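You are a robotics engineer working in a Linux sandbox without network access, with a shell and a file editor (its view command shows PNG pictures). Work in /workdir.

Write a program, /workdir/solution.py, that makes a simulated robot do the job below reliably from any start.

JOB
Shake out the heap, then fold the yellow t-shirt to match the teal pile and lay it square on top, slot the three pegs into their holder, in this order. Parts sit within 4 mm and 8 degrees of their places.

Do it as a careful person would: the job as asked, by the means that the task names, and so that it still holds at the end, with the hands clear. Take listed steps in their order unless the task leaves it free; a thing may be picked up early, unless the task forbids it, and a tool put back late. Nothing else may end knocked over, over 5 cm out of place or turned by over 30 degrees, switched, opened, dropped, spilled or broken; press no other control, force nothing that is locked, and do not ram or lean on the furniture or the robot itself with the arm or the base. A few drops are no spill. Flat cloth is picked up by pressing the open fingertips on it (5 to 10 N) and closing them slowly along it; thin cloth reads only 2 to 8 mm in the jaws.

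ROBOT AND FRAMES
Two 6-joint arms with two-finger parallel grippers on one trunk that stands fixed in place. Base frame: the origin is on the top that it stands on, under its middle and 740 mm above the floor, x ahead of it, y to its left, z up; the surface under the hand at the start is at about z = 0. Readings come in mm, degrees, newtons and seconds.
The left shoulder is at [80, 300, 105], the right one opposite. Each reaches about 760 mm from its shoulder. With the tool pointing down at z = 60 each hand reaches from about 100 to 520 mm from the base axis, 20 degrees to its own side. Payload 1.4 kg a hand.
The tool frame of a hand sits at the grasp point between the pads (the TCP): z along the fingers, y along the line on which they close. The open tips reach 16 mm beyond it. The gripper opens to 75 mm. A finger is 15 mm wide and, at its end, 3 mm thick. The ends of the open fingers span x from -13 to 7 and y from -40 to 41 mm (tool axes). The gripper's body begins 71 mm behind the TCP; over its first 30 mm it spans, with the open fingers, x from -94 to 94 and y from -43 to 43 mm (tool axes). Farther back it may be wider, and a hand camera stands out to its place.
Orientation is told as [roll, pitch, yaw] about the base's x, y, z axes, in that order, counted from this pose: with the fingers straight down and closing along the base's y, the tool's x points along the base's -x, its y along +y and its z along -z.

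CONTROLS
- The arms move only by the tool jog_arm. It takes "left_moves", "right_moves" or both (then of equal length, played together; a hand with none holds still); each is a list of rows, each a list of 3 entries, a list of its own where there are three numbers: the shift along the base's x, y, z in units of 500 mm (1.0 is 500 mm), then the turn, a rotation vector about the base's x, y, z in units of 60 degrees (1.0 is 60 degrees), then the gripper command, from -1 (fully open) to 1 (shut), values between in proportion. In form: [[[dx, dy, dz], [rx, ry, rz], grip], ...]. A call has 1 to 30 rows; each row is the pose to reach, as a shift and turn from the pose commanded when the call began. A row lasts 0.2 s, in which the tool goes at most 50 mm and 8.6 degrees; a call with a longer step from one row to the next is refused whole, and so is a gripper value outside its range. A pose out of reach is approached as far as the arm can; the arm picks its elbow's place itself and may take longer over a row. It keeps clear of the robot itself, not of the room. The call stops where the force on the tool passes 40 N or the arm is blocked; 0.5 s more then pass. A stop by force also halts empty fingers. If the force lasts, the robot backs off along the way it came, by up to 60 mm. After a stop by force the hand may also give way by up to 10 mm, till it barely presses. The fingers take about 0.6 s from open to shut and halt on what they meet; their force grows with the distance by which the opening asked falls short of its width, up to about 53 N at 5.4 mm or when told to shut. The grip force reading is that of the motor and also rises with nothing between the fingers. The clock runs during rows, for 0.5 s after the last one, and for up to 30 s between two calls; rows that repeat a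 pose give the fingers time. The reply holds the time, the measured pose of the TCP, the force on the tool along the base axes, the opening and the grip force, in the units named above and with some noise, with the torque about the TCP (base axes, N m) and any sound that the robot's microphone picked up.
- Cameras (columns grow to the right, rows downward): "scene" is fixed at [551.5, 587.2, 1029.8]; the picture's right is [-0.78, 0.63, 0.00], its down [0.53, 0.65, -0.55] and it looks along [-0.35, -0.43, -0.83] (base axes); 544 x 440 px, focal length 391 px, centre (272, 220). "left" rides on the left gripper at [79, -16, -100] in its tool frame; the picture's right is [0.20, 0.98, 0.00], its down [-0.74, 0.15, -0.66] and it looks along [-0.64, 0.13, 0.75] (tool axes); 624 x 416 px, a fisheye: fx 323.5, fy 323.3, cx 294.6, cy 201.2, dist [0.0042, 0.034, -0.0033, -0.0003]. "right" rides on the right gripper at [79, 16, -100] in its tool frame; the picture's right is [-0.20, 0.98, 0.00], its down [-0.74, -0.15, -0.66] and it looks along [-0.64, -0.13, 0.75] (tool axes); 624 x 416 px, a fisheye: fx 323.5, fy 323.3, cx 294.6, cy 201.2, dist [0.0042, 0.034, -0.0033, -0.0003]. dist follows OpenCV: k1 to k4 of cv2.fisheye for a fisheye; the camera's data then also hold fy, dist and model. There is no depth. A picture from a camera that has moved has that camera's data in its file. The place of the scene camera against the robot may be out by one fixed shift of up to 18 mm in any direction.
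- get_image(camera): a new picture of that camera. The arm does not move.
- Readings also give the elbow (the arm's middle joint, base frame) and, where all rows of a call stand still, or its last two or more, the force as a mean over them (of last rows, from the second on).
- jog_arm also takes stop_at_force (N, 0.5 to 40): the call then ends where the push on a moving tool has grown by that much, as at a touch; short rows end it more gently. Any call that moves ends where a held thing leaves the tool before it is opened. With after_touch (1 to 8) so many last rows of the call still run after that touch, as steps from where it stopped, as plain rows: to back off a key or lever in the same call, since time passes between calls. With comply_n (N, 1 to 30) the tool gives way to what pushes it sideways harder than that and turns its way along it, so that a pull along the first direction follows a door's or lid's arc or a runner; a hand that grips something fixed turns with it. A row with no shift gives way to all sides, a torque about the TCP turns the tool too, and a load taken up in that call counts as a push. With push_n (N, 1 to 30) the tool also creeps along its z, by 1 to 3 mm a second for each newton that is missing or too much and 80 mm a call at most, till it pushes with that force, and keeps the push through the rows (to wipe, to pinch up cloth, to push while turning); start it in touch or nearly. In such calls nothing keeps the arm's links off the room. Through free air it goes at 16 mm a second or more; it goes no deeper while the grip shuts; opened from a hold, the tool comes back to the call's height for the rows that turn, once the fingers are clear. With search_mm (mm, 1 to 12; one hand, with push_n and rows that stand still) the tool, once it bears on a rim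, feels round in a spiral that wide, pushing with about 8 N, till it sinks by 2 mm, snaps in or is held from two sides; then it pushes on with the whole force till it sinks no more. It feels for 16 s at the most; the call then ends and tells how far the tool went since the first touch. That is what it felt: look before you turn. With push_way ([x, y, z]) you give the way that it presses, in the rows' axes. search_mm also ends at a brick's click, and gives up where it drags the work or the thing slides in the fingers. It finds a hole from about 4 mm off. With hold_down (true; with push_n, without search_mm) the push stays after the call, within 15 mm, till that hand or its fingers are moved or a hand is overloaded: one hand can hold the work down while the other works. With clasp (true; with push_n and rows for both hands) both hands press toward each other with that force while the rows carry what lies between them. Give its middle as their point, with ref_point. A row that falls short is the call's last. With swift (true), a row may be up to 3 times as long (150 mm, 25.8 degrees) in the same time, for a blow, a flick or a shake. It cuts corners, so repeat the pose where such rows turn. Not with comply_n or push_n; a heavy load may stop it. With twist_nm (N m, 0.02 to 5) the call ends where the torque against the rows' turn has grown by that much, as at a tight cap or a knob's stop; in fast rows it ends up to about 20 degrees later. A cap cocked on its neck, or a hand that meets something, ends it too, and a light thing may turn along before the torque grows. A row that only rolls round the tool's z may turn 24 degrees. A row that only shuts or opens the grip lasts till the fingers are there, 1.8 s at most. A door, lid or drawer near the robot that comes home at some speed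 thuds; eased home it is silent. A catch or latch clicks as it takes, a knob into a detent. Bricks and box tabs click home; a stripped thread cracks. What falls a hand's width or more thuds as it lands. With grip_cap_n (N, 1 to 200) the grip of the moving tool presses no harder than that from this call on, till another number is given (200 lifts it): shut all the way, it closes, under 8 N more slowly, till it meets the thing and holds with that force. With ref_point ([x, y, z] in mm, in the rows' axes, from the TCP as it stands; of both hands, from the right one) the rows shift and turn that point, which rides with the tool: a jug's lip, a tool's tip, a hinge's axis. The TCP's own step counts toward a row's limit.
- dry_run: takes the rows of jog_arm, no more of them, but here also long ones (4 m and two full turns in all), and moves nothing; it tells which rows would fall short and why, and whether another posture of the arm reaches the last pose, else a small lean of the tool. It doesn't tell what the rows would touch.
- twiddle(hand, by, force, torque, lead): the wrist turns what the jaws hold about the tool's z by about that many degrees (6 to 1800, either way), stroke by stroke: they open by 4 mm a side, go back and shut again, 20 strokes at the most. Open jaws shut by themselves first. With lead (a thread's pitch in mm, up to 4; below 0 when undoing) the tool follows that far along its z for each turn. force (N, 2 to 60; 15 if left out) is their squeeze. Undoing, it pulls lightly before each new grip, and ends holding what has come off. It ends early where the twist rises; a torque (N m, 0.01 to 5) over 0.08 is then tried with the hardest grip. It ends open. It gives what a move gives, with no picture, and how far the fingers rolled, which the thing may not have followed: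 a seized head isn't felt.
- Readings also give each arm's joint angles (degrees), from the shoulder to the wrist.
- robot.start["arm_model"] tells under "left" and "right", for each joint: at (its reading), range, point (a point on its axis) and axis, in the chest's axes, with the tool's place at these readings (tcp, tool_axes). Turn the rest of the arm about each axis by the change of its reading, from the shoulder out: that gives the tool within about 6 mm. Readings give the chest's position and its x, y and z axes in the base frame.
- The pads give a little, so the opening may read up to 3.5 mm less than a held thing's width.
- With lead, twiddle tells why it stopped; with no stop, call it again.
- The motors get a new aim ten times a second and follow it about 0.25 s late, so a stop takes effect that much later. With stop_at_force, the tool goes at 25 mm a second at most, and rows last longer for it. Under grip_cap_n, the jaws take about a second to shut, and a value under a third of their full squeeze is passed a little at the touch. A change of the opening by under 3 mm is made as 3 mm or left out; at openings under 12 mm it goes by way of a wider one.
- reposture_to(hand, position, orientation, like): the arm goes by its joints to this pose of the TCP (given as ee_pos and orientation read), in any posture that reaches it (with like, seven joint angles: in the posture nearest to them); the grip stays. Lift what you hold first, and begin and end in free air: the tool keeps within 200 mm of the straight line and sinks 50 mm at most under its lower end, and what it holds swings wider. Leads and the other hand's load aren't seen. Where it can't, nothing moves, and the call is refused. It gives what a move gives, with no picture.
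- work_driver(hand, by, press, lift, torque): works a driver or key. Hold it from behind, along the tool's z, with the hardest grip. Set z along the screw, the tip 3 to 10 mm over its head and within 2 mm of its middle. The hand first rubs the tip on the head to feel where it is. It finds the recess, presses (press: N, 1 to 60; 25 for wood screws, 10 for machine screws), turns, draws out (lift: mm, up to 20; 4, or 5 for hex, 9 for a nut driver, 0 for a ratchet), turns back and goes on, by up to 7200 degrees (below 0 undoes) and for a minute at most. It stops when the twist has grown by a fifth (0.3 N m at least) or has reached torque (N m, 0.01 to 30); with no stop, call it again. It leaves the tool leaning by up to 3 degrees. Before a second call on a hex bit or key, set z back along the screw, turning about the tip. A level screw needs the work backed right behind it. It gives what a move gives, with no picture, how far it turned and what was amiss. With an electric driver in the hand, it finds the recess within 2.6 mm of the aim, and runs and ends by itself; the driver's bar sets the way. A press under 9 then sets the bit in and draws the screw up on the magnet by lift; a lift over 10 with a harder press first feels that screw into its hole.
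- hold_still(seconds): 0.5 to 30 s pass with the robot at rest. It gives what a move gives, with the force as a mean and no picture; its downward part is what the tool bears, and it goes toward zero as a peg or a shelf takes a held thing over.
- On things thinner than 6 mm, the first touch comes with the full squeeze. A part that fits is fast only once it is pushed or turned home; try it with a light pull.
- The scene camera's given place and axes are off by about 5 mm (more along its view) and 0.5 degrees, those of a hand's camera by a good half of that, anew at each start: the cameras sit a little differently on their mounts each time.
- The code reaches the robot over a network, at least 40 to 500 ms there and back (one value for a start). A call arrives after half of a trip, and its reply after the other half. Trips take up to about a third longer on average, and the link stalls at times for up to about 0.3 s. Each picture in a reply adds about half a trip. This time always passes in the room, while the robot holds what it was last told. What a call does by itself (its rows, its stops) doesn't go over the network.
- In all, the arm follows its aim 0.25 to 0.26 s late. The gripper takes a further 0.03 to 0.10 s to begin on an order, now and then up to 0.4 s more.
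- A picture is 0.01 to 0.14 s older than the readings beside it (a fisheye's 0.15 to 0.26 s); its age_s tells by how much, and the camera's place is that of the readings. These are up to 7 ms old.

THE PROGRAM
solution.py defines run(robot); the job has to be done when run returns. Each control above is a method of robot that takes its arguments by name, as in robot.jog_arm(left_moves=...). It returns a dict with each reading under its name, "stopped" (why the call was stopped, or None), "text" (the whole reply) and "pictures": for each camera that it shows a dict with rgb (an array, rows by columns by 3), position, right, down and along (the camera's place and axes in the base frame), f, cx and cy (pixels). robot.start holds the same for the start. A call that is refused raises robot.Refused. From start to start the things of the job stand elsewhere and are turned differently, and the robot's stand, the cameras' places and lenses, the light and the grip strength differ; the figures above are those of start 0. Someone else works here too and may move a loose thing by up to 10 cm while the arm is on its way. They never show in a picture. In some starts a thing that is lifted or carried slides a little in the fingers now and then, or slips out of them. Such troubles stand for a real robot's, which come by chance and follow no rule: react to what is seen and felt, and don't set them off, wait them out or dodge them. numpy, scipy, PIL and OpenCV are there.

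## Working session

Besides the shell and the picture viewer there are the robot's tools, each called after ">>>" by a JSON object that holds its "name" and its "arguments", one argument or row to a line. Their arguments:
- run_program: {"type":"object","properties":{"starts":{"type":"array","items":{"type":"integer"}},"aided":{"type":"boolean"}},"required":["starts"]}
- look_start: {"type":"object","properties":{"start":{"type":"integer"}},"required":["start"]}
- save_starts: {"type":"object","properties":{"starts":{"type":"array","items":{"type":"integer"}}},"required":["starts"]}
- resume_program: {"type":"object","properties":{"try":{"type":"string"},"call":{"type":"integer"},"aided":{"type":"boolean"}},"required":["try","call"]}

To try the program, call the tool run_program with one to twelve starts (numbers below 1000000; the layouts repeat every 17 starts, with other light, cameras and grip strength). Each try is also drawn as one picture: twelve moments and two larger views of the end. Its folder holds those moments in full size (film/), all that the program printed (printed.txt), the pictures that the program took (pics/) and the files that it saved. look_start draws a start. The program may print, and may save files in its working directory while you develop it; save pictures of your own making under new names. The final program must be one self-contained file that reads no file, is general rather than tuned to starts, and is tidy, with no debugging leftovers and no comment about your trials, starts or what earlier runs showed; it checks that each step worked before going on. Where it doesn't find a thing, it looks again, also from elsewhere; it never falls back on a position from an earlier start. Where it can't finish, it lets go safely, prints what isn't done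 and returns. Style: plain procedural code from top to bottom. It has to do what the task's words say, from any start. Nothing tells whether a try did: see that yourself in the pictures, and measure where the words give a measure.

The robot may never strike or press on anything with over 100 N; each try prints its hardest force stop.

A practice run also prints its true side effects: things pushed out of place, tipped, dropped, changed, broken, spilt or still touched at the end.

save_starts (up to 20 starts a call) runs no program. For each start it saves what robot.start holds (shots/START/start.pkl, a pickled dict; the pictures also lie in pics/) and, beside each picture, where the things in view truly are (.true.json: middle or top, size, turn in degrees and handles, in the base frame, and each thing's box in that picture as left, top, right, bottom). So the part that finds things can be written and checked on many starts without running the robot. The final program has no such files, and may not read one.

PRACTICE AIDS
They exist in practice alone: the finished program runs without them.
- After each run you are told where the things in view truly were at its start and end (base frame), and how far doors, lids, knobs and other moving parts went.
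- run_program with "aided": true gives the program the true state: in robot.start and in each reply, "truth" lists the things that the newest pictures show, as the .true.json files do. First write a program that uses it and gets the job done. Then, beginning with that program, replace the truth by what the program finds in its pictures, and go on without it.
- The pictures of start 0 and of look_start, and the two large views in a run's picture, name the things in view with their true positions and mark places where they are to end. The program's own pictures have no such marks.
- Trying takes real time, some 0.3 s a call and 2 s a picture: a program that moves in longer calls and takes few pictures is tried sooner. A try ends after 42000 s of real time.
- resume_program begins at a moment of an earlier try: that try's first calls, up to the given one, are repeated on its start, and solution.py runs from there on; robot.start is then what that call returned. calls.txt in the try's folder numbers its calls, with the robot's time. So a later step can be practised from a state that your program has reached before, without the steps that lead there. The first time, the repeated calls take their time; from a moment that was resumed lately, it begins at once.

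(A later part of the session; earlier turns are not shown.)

View /tmp/a.jpg

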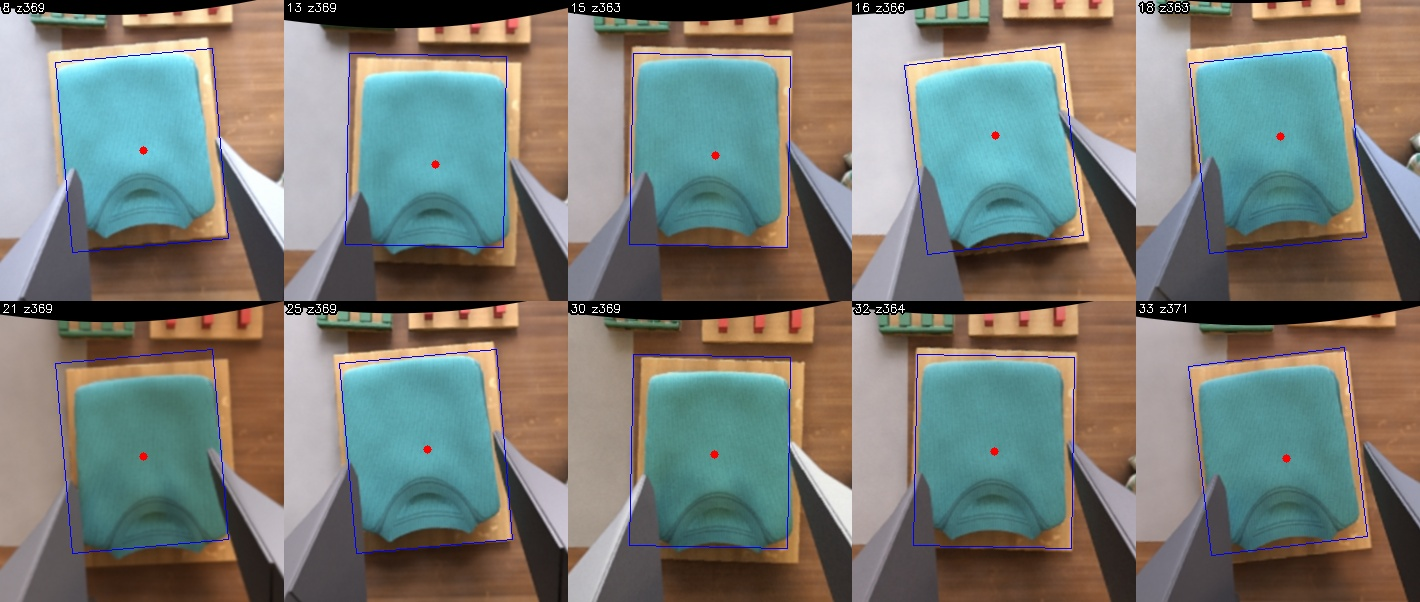

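```bash
cd /workdir; wc -l src/*.py; cat src/build.sh; cat src/a_arm.py
```

```text
   314 src/a_arm.py
   298 src/b_see.py
   215 src/c_cloth.py
   374 src/d_shirt.py
   339 src/e_pegs.py
   112 src/fake.py
    11 src/fk.py
     1 src/ids.py
    50 src/job11.py
    32 src/job13.py
    58 src/job14.py
    48 src/job15.py
    18 src/job16.py
    32 src/job17.py
    11 src/job18.py
    41 src/job19.py
    40 src/job23.py
    41 src/z_dbg.py
  2035 total
cd /workdir/src; cat a_arm.py b_see.py c_cloth.py d_shirt.py $(ls e_*.py 2>/dev/null) z_dbg.py ids.py $1 > ../solution.py
from itertools import product

import cv2
import numpy as np
from scipy.ndimage import map_coordinates
from scipy.optimize import least_squares
from scipy.spatial.transform import Rotation as Rot

HANDS = ("left", "right")
SIDE = {"left": 1, "right": -1}
OTHER = {"left": "right", "right": "left"}
BASE = {"left": np.array([60.0, 300.0]), "right": np.array([60.0, -300.0])}
TOOL_DOWN = np.diag([-1.0, 1.0, -1.0])
TIP = np.array([-3.0, 0.0, 16.0])  # middle of the fingertips, in the tool frame
WRIST_TO_TIP = TIP + [43.5, 0, 166.5]
UP = np.array([0.0, 0.0, 1.0])
AHEAD = np.array([1.0, 0.0])
JOINT_RANGE = np.array([[-140, -84, 28, -83, -83, -113], [140, 114, 168, 83, 83, 113]])
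# Balls that stand for the left arm (the right one mirrors y): link, centre in the link's frame, radius.
BALLS = np.array([
    [0, 0, 0, 137, 50], [0, 0, -10, 262, 58], [1, 0, -5, 70, 39], [1, 0, -5, 125, 25], [1, 0, -7, 180, 24],
    [1, -5, -19, 265, 22], [2, 0, -25, 49, 20], [2, -78, 0, 79, 30], [2, -35, 0, 79, 25], [3, 7, -13, 36, 20],
    [4, 8, 0, -83, 30], [4, -82, -38, -92, 14], [4, -88, 35, -92, 12], [4, 81, -23, -135, 14],
    [4, 70, 26, -98, 10], [4, -45, 0, -100, 25], [4, 3, 0, -10, 14]])
RADII = BALLS[:, 4]
ALONG_EDGE = (1, 0.12, 0.12)  # cloth bends freely about the fingertips' edge, the tool's x
SAME_SLOPE = ((0.15, 1, 0.15), (0.15, 1, 0.15), (0.15, 13, 0.15))  # the jaws close as steeply as asked
SAME_FACING = ((0.2, 0.1, 0.1), (0.5, 8, 0.5), (0.2, 0.1, 0.1))  # what hangs from the jaws keeps facing the robot
# Usual errors and their spread: of the six joints and the hand's droop (degrees), then of a camera's mount
# (shifts in mm, turns in degrees).
ARM_ERRORS = np.array([[0, 0.2, 0.3, 0.9, 0, 0, 1.3, 0, 0, 0, 0, 0, 0],
                       [1.3, 0.5, 0.6, 1.8, 1.7, 2, 0.3, 1.5, 1.5, 1.5, 0.3, 0.3, 0.3]])
SCENE_ERRORS = np.array([[0, 0, 0, 0, 0, 0], [10, 10, 10, 0.4, 0.4, 0.5]])
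ERRORS = {"left": ARM_ERRORS, "right": ARM_ERRORS, "scene": SCENE_ERRORS}

state = {}  # the robot, its newest readings and their errors, the openings asked of the jaws and what they pinch


class Setback(Exception):
    """A step did not work out."""


# ---------------------------------------------------------------- geometry

def unit(v):
    v = np.asarray(v, float)
    return v / (np.linalg.norm(v) + 1e-12)


def at(p, z):
    return np.array([p[0], p[1], z], float)


def left_of(d):
    return np.array([-d[1], d[0]])


def angle(d):
    return np.degrees(np.arctan2(d[1], d[0]))


def heading(degrees):
    return np.array([np.cos(np.radians(degrees)), np.sin(np.radians(degrees))])


def turn(axis, degrees):
    """Rotations about one axis."""
    return Rot.from_rotvec(np.multiply.outer(np.radians(degrees), unit(axis))).as_matrix()


def tilt(lean):
    """Turn that leans the fingertips along `lean`, by its length in degrees."""
    return turn([lean[1], -lean[0], 0], np.hypot(*lean))


def tool(yaw, lean=(0, 0)):
    return tilt(lean) @ turn(UP, yaw) @ TOOL_DOWN


def axes_from(x, z):
    """Tool axes with this x, and z as near to the given one as that allows."""
    x = unit(x)
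    z = unit(z - x * (x @ z))
    return np.column_stack([x, np.cross(z, x), z])


def turn_by(degrees):
    """The rotation with this rotation vector."""
    return cv2.Rodrigues(np.radians(degrees))[0]


def turn_between(Ra, Rb):
    return np.degrees(Rot.from_matrix(Rb @ Ra.T).as_rotvec())


def between(a, b, t):
    """The pose a share t of the way from a to b. A pose is (place of the fingertips, tool axes as columns)."""
    return a[0] + (b[0] - a[0]) * t, turn_by(turn_between(a[1], b[1]) * t) @ a[1]


# ---------------------------------------------------------------- arm model

def joints(hand, p, R):
    """Joint angles for a pose or a stack of poses. Beyond reach the elbow bends backward."""
    wrist = p - R @ WRIST_TO_TIP - at(BASE[hand], 105)
    swing = np.arctan2(wrist[..., 1], wrist[..., 0])
    cos, sin = np.cos(swing)[..., None], np.sin(swing)[..., None]
    out, left, up = cos * R[..., 0, :] + sin * R[..., 1, :], cos * R[..., 1, :] - sin * R[..., 0, :], R[..., 2, :]
    pitch = np.arctan2(out[..., 2], up[..., 2]) % (2 * np.pi)
    r = np.hypot(wrist[..., 0], wrist[..., 1]) - 20 - 73.9 * np.sin(pitch)
    h = wrist[..., 2] - 73.9 * np.cos(pitch)
    c = (r * r + h * h - 264 ** 2 - 252.2 ** 2) / (2 * 264 * 252.2)
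    bend = np.arccos(np.clip(c, -1, 1)) - np.maximum(0, c - 1)
    shoulder = np.arctan2(r, h) - np.arctan2(252.2 * np.sin(bend), 264 + 252.2 * np.cos(bend))
    elbow = bend + np.radians(13.77)
    x = out * np.cos(pitch)[..., None] - up * np.sin(pitch)[..., None]
    return np.degrees(np.stack([swing, shoulder, elbow, pitch - shoulder - elbow,
                                np.arcsin(np.clip(left[..., 2], -1, 1)), np.arctan2(-x[..., 1], x[..., 0])], -1))


def frames(hand, q):
    """Origins and axes of the links for a stack of joint angles; the last one is the tool's pose."""
    x, y, z = np.eye(3)
    swing = turn(z, q[:, 0])
    upper, fore, wrist = [swing @ turn(y, a) for a in (q[:, 1], q[:, 1:3].sum(1) - 13.77, q[:, 1:4].sum(1))]
    neck = wrist @ turn(x, -q[:, 4])
    axes = [upper, fore, wrist, neck, neck @ turn(z, q[:, 5])]
    steps = [at(BASE[hand], 105) + 20 * swing @ x, 264 * upper @ z, 252.2 * fore @ z, 73.9 * wrist @ z,
             axes[4] @ WRIST_TO_TIP]
    return np.cumsum(steps, 0), np.array(axes)


def twists(hand, p, R, point):
    """How a point on the hand shifts and turns for one degree of each joint, and of the hand's droop."""
    origins, axes = [part[:, 0] for part in frames(hand, joints(hand, p, R)[None])]
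    lines = np.array([UP, *[axes[0][:, 1]] * 3, -axes[2][:, 0], R[:, 2], np.cross(UP, R[:, 2])])
    pivots = np.array([at(BASE[hand], 0), *origins[[0, 1, 2, 3, 3, 2]]])
    return np.hstack([np.radians(np.cross(lines, point - pivots)), lines])


def trued(hand, p, R, sign=1):
    """The true pose for a read one, or with a sign of -1 the other way round."""
    twist = sign * state["errors"][hand][:7] @ twists(hand, p, R, p)
    return p + twist[:3], turn_by(twist[3:]) @ R


def balls(hand, q):
    """Centres of the arm's balls, for each row of joint angles."""
    origins, axes = frames(hand, np.atleast_2d(q))
    link = BALLS[:, 0]
    return np.swapaxes(origins[link], 0, 1) + np.einsum("bnij,bj->nbi", axes[link], BALLS[:, 1:4] * [1, SIDE[hand], 1])


def gap(a, b):
    """Least distance between two arms, given by their balls."""
    return (np.linalg.norm(a[:, :, None] - b[:, None], axis=-1) - RADII[:, None] - RADII).min((1, 2))


def strain(hand, q, other, floor):
    """By how much postures break the joints' ranges or come too near the arm's own axis, the table,
    the trunk or the other arm."""
    own = balls(hand, q)
    shoulder, elbow, pitch = np.radians([q[:, 1], q[:, 1:3].sum(1) - 13.77, q[:, 1:4].sum(1)])
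    excess = [
        (12 - 264 * np.sin(shoulder) - 252.2 * np.sin(elbow) - 73.9 * np.sin(pitch)) / 4,
        np.maximum(JOINT_RANGE[0] - q, q - JOINT_RANGE[1]).max(1),
        np.minimum(q[:, 2] - 123, q[:, 2] + 0.35 * q[:, 3] - 146),
        (50 - q[:, 2]) / 12,
        (floor + 6 + RADII - own[..., 2])[:, :-1].max(1),
        (58 + RADII - np.linalg.norm(own[..., :2], axis=-1)).max(1),
        (105 + RADII - np.linalg.norm(own - at(BASE[OTHER[hand]], 50), axis=-1)).max(1),
        np.zeros(len(q)) if other is None else (40 - gap(own, other)) / 2]
    return (np.maximum(0, excess) ** 2).sum(0)


def plan(wishes, care=1, floor=0, before=None):
    """Tool axes, as near to each hand's wish as the arms can take them.

    A wish is (places, axes). `care` weighs the errors of the axes' components (base axes by tool axes);
    `before` holds the poses just before, to whose joint angles the new ones keep close.
    """
    dice = np.random.default_rng(0)
    best = {h: (before or wishes)[h][1] for h in wishes}
    arms = {h: None if h in wishes else balls(h, joints(h, *pose(h))) for h in HANDS}
    total = {}
    for spread in (30, 22, 15, 10, 6, 3, 1.5):
        for h, (places, wish) in wishes.items():
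            turns = Rot.from_rotvec(dice.normal(0, spread, (120 if before else 500, 3)), degrees=True).as_matrix()
            R = np.concatenate([[best[h], wish], turns @ best[h]])
            cost = ((R - wish) ** 2 * care).sum((1, 2))
            for p in np.atleast_2d(places):
                q = joints(h, p, R)
                cost += strain(h, q, arms[OTHER[h]], floor) / 30 + (np.maximum(0, abs(q[:, 4]) - 55) / 50) ** 2
            if before:
                cost += (((q - joints(h, *before[h])) / 55) ** 4).sum(1)
            best[h], arms[h], total[h] = R[cost.argmin()], balls(h, q[cost.argmin()]), cost.min()
    return best, sum(total.values())


def planned(stations, care, floor=0):
    """Stations (dicts of the hands' wished poses), cut short and given axes that the arms can take."""
    done = [{h: pose(h) for h in stations[0]}]
    for a, b in zip(done[:1] + list(stations), stations):
        count = 1 + int(max(max(np.linalg.norm(b[h][0] - a[h][0]) / 70,
                                np.linalg.norm(turn_between(a[h][1], b[h][1])) / 25) for h in b))
        for t in np.linspace(0, 1, count + 1)[1:]:
            wishes = {h: between(a[h], b[h], t) for h in b}
            axes, cost = plan(wishes, care, floor, done[-1])
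            done.append({h: (wishes[h][0], axes[h]) for h in b})
            trace(done[-1], wishes, cost)  #dbg
    return done[1:]


# ---------------------------------------------------------------- moving

def reading(hand, name):
    return state["readings"][hand + "_" + name]


def read_pose(hand):
    R = Rot.from_euler("xyz", reading(hand, "orientation"), degrees=True).as_matrix() @ TOOL_DOWN
    return np.array(reading(hand, "ee_pos"), float) + R @ TIP, R


def pose(hand):
    return trued(hand, *read_pose(hand))


def play(rows, **options):
    """Play each hand's rows of (place, axes, opening); tells why they were stopped, if they were."""
    count = len(next(iter(rows.values())))
    for first in range(0, count, 30):
        moves = {}
        for hand, own in rows.items():
            p0, R0 = trued(hand, *(own[first - 1][:2] if first else pose(hand)), -1)
            moves[hand + "_moves"] = []
            for place, axes, opening in own[first:first + 30]:
                p, R = trued(hand, place, axes, -1)
                moves[hand + "_moves"].append([((p - R @ TIP - p0 + R0 @ TIP) / 500).tolist(),
                                               (turn_between(R0, R) / 60).tolist(),
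                                               float(np.clip(1 - opening / 37.5, -1, 1))])
                state["opening"][hand] = opening
        state["readings"] = state["robot"].jog_arm(**moves, **options)
        note(rows)  #dbg
        if state["readings"]["stopped"]:
            return state["readings"]["stopped"]
    return None


def go(*stations, step=44, opening=None, wait=0, rest=0, **options):
    """Straight moves through stations (dicts of the hands' poses), in rows of at most `step` mm,
    with `wait` rows at the first station and `rest` rows at the last."""
    path = [{h: pose(h) for h in stations[0]}, *stations]
    degrees = 20 if options.get("swift") else 7.5
    total = np.cumsum([0] + [1e-6 + max(
        max(np.linalg.norm(b[h][0] - b[h][1] @ TIP - a[h][0] + a[h][1] @ TIP) / step,
            np.linalg.norm(turn_between(a[h][1], b[h][1])) / degrees) for h in a) for a, b in zip(path, path[1:])])
    marks = np.interp(np.linspace(0, total[-1], int(total[-1]) + 2)[1:], total, np.arange(len(path)))
    rows = {h: [] for h in path[0]}
    for mark in sorted([*marks, *[1] * wait, *[marks[-1]] * rest]):
        i = min(int(mark), len(path) - 2)
        for h, own in rows.items():
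            own.append((*between(path[i][h], path[i + 1][h], mark - i),
                        state["opening"][h] if opening is None else opening))
    return play(rows, **options)


def shifted(hands, shift):
    """The hands' poses, moved by one shift."""
    return {h: (pose(h)[0] + shift, pose(h)[1]) for h in hands}


def fly(goals, above=120, opening=None):
    """Quick moves of empty hands by their joints at a safe height, one after the other where they would meet."""
    ends = [{h: pose(h) for h in goals}, goals]
    if max(np.linalg.norm((goals[h][0] - pose(h)[0])[:2]) + np.linalg.norm(turn_between(goals[h][1], pose(h)[1]))
           for h in goals) < 50:
        return go(goals, opening=opening, rest=1)
    raised = []
    for end in ends:
        wishes = {h: (at(p, max(p[2], above)), R) for h, (p, R) in end.items()}
        axes = plan(wishes, floor=above - 40)[0]
        raised.append({h: (wishes[h][0], axes[h]) for h in goals})
    first, last = [{h: joints(h, *end.get(h, pose(h))) for h in HANDS} for end in raised]
    t = np.linspace(0, 1, 25)
    routes = []
    for share, lead in ((1, "left"), (0.7, "left"), (0.7, "right"), (0.5, "left"), (0.5, "right")):
        q = {h: first[h] + np.outer(np.clip((t if h == lead else t - 1 + share) / share, 0, 1), last[h] - first[h])
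             for h in HANDS}
        routes.append((sum(strain(h, q[h], balls(OTHER[h], q[OTHER[h]]), 0).max() for h in goals) - 40 * share, q))
    log('  fly', [round(r[0]) for r in routes])  #dbg
    tools = {h: [part[-1] for part in frames(h, q)] for h, q in min(routes, key=lambda r: r[0])[1].items()}
    middle = [{h: (at(tools[h][0][i], max(tools[h][0][i][2], above)), tools[h][1][i]) for h in goals}
              for i in range(len(t))]
    return go(*middle, goals, step=100, opening=opening, rest=1, swift=True)


def park(centre=(340, 0), radius=260):
    """Put the arms where they hide least of a patch of the table from the scene camera."""
    eye = np.array(state["robot"].start["pictures"]["scene"]["position"], float)
    spots = np.array([at(centre + r * radius * heading(a), 0) for r in (0.5, 1) for a in range(0, 360, 15)])
    sight = (eye - spots) / np.linalg.norm(eye - spots, axis=1)[:, None]
    goals = {}
    for hand in HANDS:
        options = []
        for swing, r in product((70, 100, 130), (250, 380)):
            out = heading(SIDE[hand] * swing)
            goal = at(BASE[hand] + r * out, 150), tool(angle(out), out * 12)
            miss = np.linalg.norm(np.cross(balls(hand, joints(hand, *goal))[0, :, None] - spots, sight), axis=-1)
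            options.append(((miss < np.maximum(RADII, 45)[:, None] + 25).any(0).sum() + swing / 100 + r / 1000, goal))
        goals[hand] = min(options, key=lambda o: o[0])[1]
    fly(goals, above=140)
```

```bash
cd /workdir; cat src/b_see.py
```

```text
# ---------------------------------------------------------------- seeing

def look(camera):
    """A new picture, with the camera's pose corrected for the errors known so far."""
    reply = state["robot"].get_image(camera=camera)
    picture = reply["pictures"][camera]
    eye, effects = np.array(picture["position"], float), np.eye(6)
    if camera in HANDS:
        p, R = read_pose(camera)
        effects = np.vstack([twists(camera, p, R, eye), np.kron(np.eye(2), R.T)])
    twist = state["errors"][camera] @ effects
    axes = {name: turn_by(twist[3:]) @ picture[name] for name in ("right", "down", "along")}
    picture = dict(picture, position=eye + twist[:3], effects=effects, **axes)
    keep(camera, reply, picture)  #dbg
    return picture


def project(picture, points):
    axes = np.array([picture["right"], picture["down"], picture["along"]], float)
    q = (points - picture["position"]) @ axes.T
    if "dist" in picture:
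        r = np.hypot(q[..., 0], q[..., 1]) + 1e-9
        theta = np.arctan2(r, q[..., 2])
        scale = theta * np.polyval(list(picture["dist"])[::-1] + [1], theta ** 2) / r
    else:
        scale = 1 / np.maximum(q[..., 2], 1)
    return (picture["cx"] + picture["f"] * q[..., 0] * scale,
            picture["cy"] + picture.get("fy", picture["f"]) * q[..., 1] * scale)


def grid(centre, half, step, along=AHEAD):
    """Places on the table, row by row along `along`; `half` is the half length and half width."""
    s, t = np.meshgrid(*[np.arange(-v, v + step / 2, step) for v in np.broadcast_to(half, 2)], indexing="ij")
    return np.asarray(centre[:2], float) + s[..., None] * along + t[..., None] * left_of(along)


def sample(picture, points):
    """The picture's colours at a grid of points; black where it does not show them."""
    u, v = project(picture, points)
    smooth = cv2.GaussianBlur(np.asarray(picture["rgb"], np.float32), (0, 0), 0.6)
    return cv2.remap(smooth, u.astype(np.float32), v.astype(np.float32), cv2.INTER_LINEAR)


def top_view(picture, places, z):
    return sample(picture, np.dstack([places, np.full(places.shape[:2], float(z))]))


def disc(pixels):
    return cv2.getStructuringElement(cv2.MORPH_ELLIPSE, (int(pixels) | 1, int(pixels) | 1))


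def morph(mask, operation, pixels):
    return cv2.morphologyEx(mask.astype(np.uint8), operation, disc(pixels)) > 0


def yellowness(view):
    r, g, b = view[..., 0], view[..., 1], view[..., 2]
    return np.where(r > g - 12, (g - b - 0.7 * (r - g)) / (g + 60), 0)


def yellow(view, step):
    """Yellow cloth, with the narrow highlights on it that the camera shows as white."""
    cloth = yellowness(view) > 0.11
    white = (view[..., :2].min(-1) > 246) & ~cloth
    narrow = white & ~morph(morph(white, cv2.MORPH_OPEN, 24 / step), cv2.MORPH_DILATE, 16 / step)
    return cloth | (narrow & morph(cloth, cv2.MORPH_DILATE, 20 / step))


def teal(view, step):
    r, g, b = view[..., 0], view[..., 1], view[..., 2]
    return (g - r > 0.13 * (g + 40)) & (b - r > 0.72 * (g - r))


def pieces(mask, places, weight=1.0):
    """The places of each connected part of a mask, holes included; the weightiest comes first."""
    step = np.linalg.norm(places[0, 1] - places[0, 0])
    mask, weight, found = morph(mask, cv2.MORPH_OPEN, 4 / step), np.broadcast_to(weight, mask.shape), []
    for outline in cv2.findContours(mask.astype(np.uint8), cv2.RETR_EXTERNAL, cv2.CHAIN_APPROX_NONE)[0]:
        if cv2.contourArea(outline) * step ** 2 > 120:
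            found.append(cv2.drawContours(np.zeros(mask.shape, np.uint8), [outline], -1, 1, -1) > 0)
    return [places[inside] for inside in sorted(found, key=lambda inside: -weight[inside].sum())]


def patches(picture, colour, centre, half, step, heights):
    """Points of the table under each thing of a colour that fills these heights; the largest comes first."""
    places = grid(centre, half, step)
    views = [top_view(picture, places, z) for z in heights]
    weight = np.clip(yellowness(views[0]) - 0.15, 0.001, 0.1) if colour is yellow else 1.0
    return pieces(np.all([colour(view, step) for view in views], 0), places, weight)


def in_view(picture, hand, places, z):
    """Which places a hand's picture shows, clear of its own fingers."""
    p, R = pose(hand)
    free = np.zeros(np.shape(picture["rgb"]), np.float32)
    free[2:-90, 2:-2] = 1
    for side in (1, -1):
        corners = [(x, side * (reading(hand, "grip_width") / 2 + y), depth) for depth, width, thickness in
                   ((2, 10, 5), (-35, 15, 12), (-75, 22, 28)) for x in (-width, width) for y in (-2, thickness)]
        pixels = np.column_stack(project(picture, p + np.array(corners) @ R.T)).astype(np.int32)
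        cv2.fillConvexPoly(free, cv2.convexHull(pixels), (0, 0, 0))
    return top_view(dict(picture, rgb=free), places, z)[..., 0] > 0.99


def raster(points, centre, half, step, along=AHEAD):
    """Which cells of a grid hold points."""
    mask = np.zeros(grid(centre, half, step).shape[:2], bool)
    cells = np.rint(((points - centre[:2]) @ np.column_stack([along, left_of(along)]) + half) / step).astype(int)
    cells = cells[((cells >= 0) & (cells < mask.shape)).all(1)]
    mask[cells[:, 0], cells[:, 1]] = True
    return mask


def offset(picture, hand, colour, heights, outline, p, guess):
    """By how much a hand's picture shows a known outline shifted around p, and how well the two agree then."""
    step, half, reach = 2.5, 100, 45
    places = grid(p + guess, half, step)
    seen = np.all([colour(top_view(picture, places, z), step) for z in heights], 0)
    weight = np.exp(-((places - p - guess) ** 2).sum(-1) / 2 / 55 ** 2)
    weight *= np.all([in_view(picture, hand, places, z) for z in heights], 0)
    known = raster(outline, p, half + reach, step)
    agreed = cv2.matchTemplate(np.float32(2 * known - 1), np.float32((2 * seen - 1) * weight), cv2.TM_CCORR)
    agreed /= weight.sum() + 1
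    shifts = -grid((0, 0), reach, step)
    best = np.unravel_index((agreed - (shifts ** 2).sum(-1) / 150 ** 2).argmax(), agreed.shape)
    return guess + shifts[best], agreed[best]


def footprint(*search):
    return (patches(*search) + [np.zeros((0, 2))])[0]


def nearby(points, p, radius):
    return points[np.linalg.norm(points - p[:2], axis=1) < radius]


def tip_of(points, out):
    reach = points @ out
    return points[reach > reach.max() - 3].mean(0)


def corner_of(points, side, end):
    """Where a thing's side and end meet; `side` and `end` point outward, at right angles."""
    p = tip_of(points, unit(side + end))
    for _ in range(2):
        back, inward = (p - points) @ end, (p - points) @ side
        along_side = points[(back > 12) & (back < 36)]
        along_end = points[(inward > 6) & (inward < 32)]
        if min(len(along_side), len(along_end)) < 10:
            break
        p = side * np.percentile(along_side @ side, 99) + end * np.percentile(along_end @ end, 99)
    return p


def farthest_pair(points):
    hull = cv2.convexHull(points.astype(np.float32))[:, 0].astype(float)
    apart = np.linalg.norm(hull[:, None] - hull, axis=-1)
    return hull[list(np.unravel_index(apart.argmax(), apart.shape))]


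def box_of(points, toward=AHEAD):
    """Middle, axis (the one nearest to `toward`), length and width of the tightest box."""
    centre, _, degrees = cv2.minAreaRect(points.astype(np.float32))
    axis = max((heading(degrees + k) for k in (0, 90, 180, 270)), key=lambda d: d @ toward)
    return np.array(centre), axis, np.ptp(points @ axis), np.ptp(points @ left_of(axis))


def see_shirt(thick=6):
    """The shirt's footprint in the scene camera, with the arms out of the way."""
    park()
    points = footprint(look("scene"), yellow, (350, 60), (300, 560), 2, (thick / 2,))
    if len(points) < 2000:
        raise Setback("the yellow shirt is not in sight")
    return points


def camera_mount(hand):
    """Where the hand's camera sits, and its line of sight over the fingertips, in the tool frame."""
    picture, (p, R) = state["readings"]["pictures"][hand], read_pose(hand)
    return R.T @ (picture["position"] - p), R.T @ unit(picture["along"] - 0.15 * np.array(picture["down"]))


def look_down(hand, target, height, roll=0):
    """A picture from as nearly straight above `target` as the hand's camera gets, with the wrist rolled
    by about so many degrees."""
    mount, sight = state["mount"][hand]
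    out = unit(target[:2] - BASE[hand])
    other = balls(OTHER[hand], joints(OTHER[hand], *pose(OTHER[hand])))
    options = []
    for back, aside in product(range(-80, 400, 40), (0, -60, 60)):
        eye = target + at(left_of(out) * aside - out * back, height)
        R = turn(target - eye, np.arange(0, 360, 10)) @ Rot.align_vectors([unit(target - eye)], [sight])[0].as_matrix()
        p = eye - R @ mount
        q = joints(hand, p, R)
        cost = np.hypot(back, aside) + 0.3 * abs(q[:, 5] - roll) + 10 * strain(hand, q, other, 60)
        options.append((cost.min(), p[cost.argmin()], R[cost.argmin()]))
    _, p, R = min(options, key=lambda o: o[0])
    fly({hand: (p, R)}, above=min(170, p[2]), opening=75)
    go(shifted([hand], 0))
    return look(hand)


def sharpened(points, colour, hand, z):
    """A footprint from the scene camera, corrected wherever a hand's camera sees it from above; and that picture."""
    centre = box_of(points)[0]
    picture, places = look_down(hand, at(centre, z), 330), grid(centre, 280, 2)
    rough = raster(points, centre, 280, 2)
    close = colour(top_view(picture, places, z), 2) & morph(rough, cv2.MORPH_DILATE, 41)
    found = pieces(np.where(in_view(picture, hand, places, z), close, rough), places)
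    if not found or len(found[0]) < 0.7 * len(points):
        raise Setback("the cloth is not where it was seen")
    return found[0], picture


def neckline(picture, hand, centre, half, opening, z):
    """How clearly a hand's picture shows the front collar's arc, open toward `opening`, and where."""
    places = grid(centre, np.add(half, 70), 1, opening)
    view = top_view(picture, places, z)
    cloth = morph(yellow(view, 1) & in_view(picture, hand, places, z), cv2.MORPH_ERODE, 9)
    shade = np.log(view[..., 1] + view[..., 2] + 20)
    s, t = np.mgrid[-12:13, -12:13]
    scores = []
    for depth in (42, 54, 66):
        lines = []
        for u in np.linspace(-0.9, 0.9, 11):
            normal = unit([1, -2 * u * depth / 55])
            across, along = (s * normal[0] + t * normal[1]) / 1.3, (s * normal[1] - t * normal[0]) / 4.5
            kernel = (across ** 2 - 1) * np.exp(-(across ** 2 + along ** 2) / 2)
            dark = cv2.dilate(cv2.filter2D(shade, -1, kernel - kernel.mean()) * cloth, disc(7))
            lines.append(np.roll(dark, (-round(depth * u * u), -round(55 * u)), (0, 1))[70:-70, 70:-70])
        scores.append(np.percentile(lines, 25, axis=0))
    score = np.max(scores, 0)
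    return score.max(), places[70:-70, 70:-70][np.unravel_index(score.argmax(), score.shape)]




# ---------------------------------------------------------------- calibrating

EDGE_HEIGHT = 4  # of the outline of a flat shirt


def on_table(eye, sights):
    return eye + sights * (EDGE_HEIGHT - eye[2]) / sights[:, 2:]


def shirt_edge(picture, hand, centre):
    """Lines of sight to the shirt's outline in a hand's picture."""
    places = grid(centre, 330, 1.5)
    cloth = raster(footprint(picture, yellow, centre, 330, 1.5, (EDGE_HEIGHT,)), centre, 330, 1.5)
    edge = morph(cloth, cv2.MORPH_GRADIENT, 3) & morph(in_view(picture, hand, places, EDGE_HEIGHT), cv2.MORPH_ERODE, 9)
    sights = np.column_stack([places[edge], np.full(edge.sum(), EDGE_HEIGHT)])[::9] - picture["position"]
    return sights[-sights[:, 2] > 0.5 * np.linalg.norm(sights, axis=1)]


def fit_errors(outline, eye, views):
    """Further errors of the arms and cameras with which the hands' views of the shirt's edge fall on its outline
    as the scene camera shows it from `eye`, and the median distance that is left."""
    centre = outline.mean(0)
    inside = np.uint8(raster(outline, centre, 400, 2))
    distance = cv2.distanceTransform(1 - inside, cv2.DIST_L2, 0) - cv2.distanceTransform(inside, cv2.DIST_L2, 0)
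    distance = 2 * cv2.GaussianBlur(np.float64(distance - 0.5 * np.sign(distance)), (0, 0), 1.5)

    def errors_of(x):
        return {name: part * ERRORS[name][1] for name, part in zip(ERRORS, np.split(x[1:], [13, 26]))}

    def distances(x):
        errors, places = errors_of(x), []
        for hand, picture, sights in views:
            twist = errors[hand] @ picture["effects"]
            places.append(on_table(picture["position"] + twist[:3], sights @ turn_by(twist[3:]).T))
        seen = on_table(eye, (np.vstack(places) - eye - errors["scene"][:3]) @ turn_by(errors["scene"][3:]))
        return map_coordinates(distance, (seen[:, :2] - centre + 400).T / 2, order=1, mode="nearest") - 3 * x[0]

    x = np.zeros(33)
    for limit in (40, 12, 5):
        x = least_squares(lambda x: np.append(limit * np.tanh(distances(x) / limit) / 7, x), x, max_nfev=15).x
    log('  calibrated', 'grow', (3 * x[0]).round(1), 'left', np.percentile(abs(distances(x)), [50, 80, 95]).round(1), len(distances(x)))  #dbg
    return errors_of(x), np.median(abs(distances(x)))


def calibrate(hem, along):
    """Find the errors of the arms and cameras from views of the flat shirt's corners in many postures."""
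    state["errors"] = {name: usual for name, (usual, _) in ERRORS.items()}
    park()
    scene, views = look("scene"), []
    outline = footprint(scene, yellow, hem + along * 200, 400, 2, (EDGE_HEIGHT,))
    for hand in HANDS:
        for s, t, height, roll in V['views']:
            target = hem + along * s + left_of(along) * t * SIDE[hand]
            picture = look_down(hand, at(target, 0), height, roll * SIDE[hand])
            views.append((hand, picture, shirt_edge(picture, hand, hem + along * 200)))
        park()
    errors, left = fit_errors(outline, scene["position"], views)
    if left > 4:
        raise Setback("the cameras do not agree on where the shirt lies")
    state["errors"] = {name: state["errors"][name] + errors[name] for name in errors}
    log('  errors', {k: v.round(1).tolist() for k, v in state['errors'].items()})  #dbg
```

```bash
cd /workdir; cat src/c_cloth.py
```

```text
# ---------------------------------------------------------------- holding cloth

HOVER = 55  # how far the hand stands back to look at what it is to pinch


def held(hand):
    return state["opening"][hand] == 0 and reading(hand, "grip_width") > 0.8


def spot(outline, p, inward, depth, camera=None):
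    """A place to pinch, `depth` mm in from the point p on the edge of the cloth that covers `outline`.

    `camera` is the side on which the hand's camera is to be, if it matters.
    """
    return {"outline": outline, "seen": p, "inward": unit(inward), "depth": depth, "camera": camera}


def edge_spot(outline, corner, side, end, back, depth, slant=0, camera=None):
    """On the edge that faces `side`, `back` mm from its corner with the edge that faces `end`;
    the pinch goes in by `slant` degrees askew, toward the diagonal."""
    return spot(outline, corner - end * back, -heading(slant) @ [side, end], depth, camera)


def pinch_axes(spots, slope, before=None):
    """Tool axes for closing across each edge, with the inner fingertip raised by `slope` degrees."""
    options = []
    for turns in product((0, 180), repeat=len(spots)):
        wishes = {}
        for (h, s), extra in zip(spots.items(), turns):
            R = tool(angle(s["inward"]) + 90 + extra, s["inward"] * slope)
            if s["camera"] is None or R[:2, 0] @ s["camera"] > 0:
                wishes[h] = np.array([at(s["p"] - R[:2, 2] * HOVER / 2, HOVER), at(s["p"] - s["inward"] * 4, 8),
                                      at(s["p"] + s["inward"] * s["depth"], 3)]), R
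        if len(wishes) == len(spots):
            options.append(plan(wishes, SAME_SLOPE, before=before))
    axes, cost = min(options, key=lambda o: o[1])
    trace({h: (at(s['p'], 3), axes[h]) for h, s in spots.items()}, None, cost)  #dbg
    return axes


def jaws(s, R):
    """The line from the outer to the inner fingertip for a pinch at this spot."""
    across = R[:, 1] * np.sign(R[:2, 1] @ s["inward"])
    return across * min(75, (s["depth"] + 14) / np.hypot(*across[:2]))


def sag(R):
    """How much lower than their middle the fingertips' corners are as the tool pitches."""
    return 10 * abs(R[2, 0])


def over(spots, axes, height, back=0):
    """Poses with the lower fingertip this high over each spot."""
    poses = {}
    for h, s in spots.items():
        R, line = axes[h], jaws(s, axes[h])
        middle = s["p"] + s["inward"] * s["depth"] - line[:2] / 2 - R[:2, 2] * back
        poses[h] = at(middle, height + abs(line[2]) / 2 + sag(R)), R
    return poses


def correct(hand, s, thick):
    """Find a spot in its hand's picture: first the outline around it, then the very edge."""
    picture, heights = look(hand), (thick / 2,)
    shift, agreed = offset(picture, hand, yellow, heights, s["outline"], s["seen"], s["p"] - s["seen"])
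    log('  refine', hand, s['seen'].round(), 'guess', (s['p'] - s['seen']).round(), 'shift', shift.round(), 'agreed', round(float(agreed), 2))  #dbg
    if agreed < 0.65:
        raise Setback("the cloth is not where it was seen")
    places = grid(s["seen"] + shift, (12, 6), 1, s["inward"])
    rows = yellow(top_view(picture, places, heights[0]), 1).mean(1) > 0.4
    if rows.any() and in_view(picture, hand, places[:rows.argmax() + 1], heights[0]).mean() > 0.7:
        s["seen"] = s["seen"] + s["inward"] * (rows.argmax() - 12)
        log('    snap', rows.argmax() - 12)  #dbg
    s["p"], s["camera"] = s["seen"] + shift, pose(hand)[1][:2, 0]


def aim(spots, thick, slope, above):
    """Bring the open hands over the spots and correct these by the hands' cameras; gives the tool axes."""
    axes = pinch_axes(spots, slope)
    for _ in range(3):
        state["opening"].update({h: np.linalg.norm(jaws(s, axes[h])) for h, s in spots.items()})
        fly(over(spots, axes, HOVER, HOVER / 2), above)
        before = {h: s["p"] for h, s in spots.items()}
        for h, s in spots.items():
            correct(h, s, thick)
        moved = max(np.linalg.norm(s["p"] - before[h]) for h, s in spots.items())
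        if moved > 5:
            axes = pinch_axes(spots, slope, {h: (at(s["p"], 3), axes[h]) for h, s in spots.items()})
        if moved < 30:
            break
    return axes


def pinch(spots, thick, slope, above):
    """Set one fingertip inside each edge and sweep the edge against it with the other."""
    axes = aim(spots, thick, slope, above)
    go(over(spots, axes, thick + 16), over(spots, axes, 2), step=24)
    rows = {}
    for h, s in spots.items():
        (p, R), line = pose(h), jaws(s, axes[h])
        closing = line * [1, 1, -np.sign(line[2])] / 2
        rows[h] = [(p + closing * (1 - share), R, state["opening"][h] * share)
                   for share in (1, 1, 1, 1, 0.8, 0.6, 0.4, 0.2, 0, 0)]
    play(rows, push_n=7, push_way=[0, 0, -1])
    if V['pics']: [look(h) for h in spots]  #dbg
    for h, s in spots.items():
        state["grip"][h] = dict(s, pose=pose(h), point=s["seen"] + s["inward"] * s["depth"])


def take(spots, thick=6, slope=6, above=110, least=0.8):
    """Pinch the cloth at these spots, deeper where a hand gets less than `least` mm of it."""
    spots = {h: dict(s, p=s["seen"]) for h, s in spots.items()}
    for attempt in range(3):
        pinch(spots, thick, slope, above)
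        spots = {h: dict(s, depth=s["depth"] + 7) for h, s in spots.items()
                 if reading(h, "grip_width") < (least if attempt < 2 else 0.8)}
        if not spots:
            return
        log('MISS', list(spots))  #dbg
        let_go({h: -s["inward"] * 20 for h, s in spots.items()})
    raise Setback("the fingers do not get hold of the cloth")


def carry(stations, care=ALONG_EDGE, floor=0, **options):
    """Move with cloth in the hands and check that it is still there."""
    route = planned(stations, care, floor)
    for _ in range(2):
        stopped = go(*route, **options)
        if not all(held(h) for h in route[0]):
            raise Setback("the cloth slipped from the fingers")
        if not stopped:
            return
        away = [sum(np.linalg.norm(p - pose(h)[0]) for h, (p, _) in station.items()) for station in route]
        route = route[np.argmin(away):]
    raise Setback("the arm was stopped: " + stopped)


def let_go(sweeps, gap=16):
    """Open the hands and brush the pinched edges flat, each along its sweep."""
    if V['pics']: [look(h) for h in sweeps]  #dbg
    raised = {h: (pose(h)[0] + UP * abs(pose(h)[1][2, 1]) * gap / 2, pose(h)[1]) for h in sweeps}
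    route = planned([{h: (p + at(sweeps[h] * share, rise), R) for h, (p, R) in raised.items()}
                     for share, rise in ((1, 4), (1.3, 60))], 1)
    state["opening"].update({h: reading(h, "grip_width") + gap for h in sweeps})
    go(raised, *route, step=28, wait=3)


def put_down():
    """Set down what cloth the hands still hold, in the free space ahead if it is in the air."""
    holding = [h for h in HANDS if held(h)]
    if holding and max(pose(h)[0][2] for h in holding) > 45:
        high = max(pose(h)[0][2] for h in HANDS)
        places = {h: np.array([400, 60 + SIDE[h] * 130]) for h in HANDS}
        go(*planned([{h: (at(places[h], z), tool(0)) for h in HANDS} for z in (max(high, 100), 35)], 0.3))
    if holding:
        let_go({h: np.zeros(2) for h in holding}, 30)


def span():
    return np.linalg.norm(pose("left")[0] - pose("right")[0])


def midpoint():
    return (pose("left")[0] + pose("right")[0])[:2] / 2


def facing():
    """The heading at right angles to the line between the hands."""
    return angle(-left_of(pose("left")[0] - pose("right")[0]))


def tension():
    across = unit(pose("left")[0] - pose("right")[0])
    return (np.array(reading("right", "wrist_force")) - reading("left", "wrist_force")) @ across / 2


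def follow(hand, rotation, lean=(0, 0)):
    """Tool axes that keep the fingertips' edge along the pinched cloth, turned by `rotation` since the pinch,
    and lean as near to the given way as that allows."""
    grip = state["grip"][hand]
    edge = at(left_of(grip["inward"]), 0)
    return axes_from(rotation @ edge * np.sign(edge @ grip["pose"][1][:, 0]), tool(0, lean)[:, 2])


def leaning(hand):
    z = pose(hand)[1][:, 2]
    return unit(z[:2]) * np.degrees(np.arccos(-z[2]))


def pair(centre, z, yaw):
    """Both hands as far apart as they pinched, about a centre, and turned with the cloth to face `yaw`."""
    left, right = [state["grip"][h]["pose"][0] for h in HANDS]
    line, half = at(left_of(heading(yaw)), 0), np.linalg.norm(left - right) / 2 + 2
    swing = turn(UP, angle(line) - angle(left - right))
    return {h: (at(centre, z) + SIDE[h] * half * line, follow(h, swing)) for h in HANDS}


def fold(goals, out, rise, lean, brush, sweep=180):
    """Turn the held cloth over, like a page, and let go of it at each hand's goal; `out` points from the fold
    toward the hands. These roll with the cloth and end with their tips leaning toward it by `lean` degrees."""
    hinge = at(left_of(out), 0)
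    inward = {h: (turn(hinge, 180) @ at(state["grip"][h]["inward"], 0))[:2] for h in goals}
    stations = [{} for _ in range(10)]
    for h, goal in goals.items():
        start = pose(h)[0]
        height = rise * np.linalg.norm(goal - start) / 2 + V['lift']
        log('  fold', h, 'start', start.round(), 'goal', goal.round())  #dbg
        for station, t in zip(stations, np.linspace(0.1, 1, 10)):
            share = (1 - np.cos(np.pi * t)) / 2 * V['round'] + t * (1 - V['round'])
            station[h] = (start + (goal - start) * share + UP * height * np.sin(np.pi * t),
                          follow(h, turn(hinge, -sweep * t), leaning(h) * (1 - t) + inward[h] * lean * t))
    carry(stations, step=V['fstep'])
    let_go({h: -brush * inward[h] for h in goals})
```

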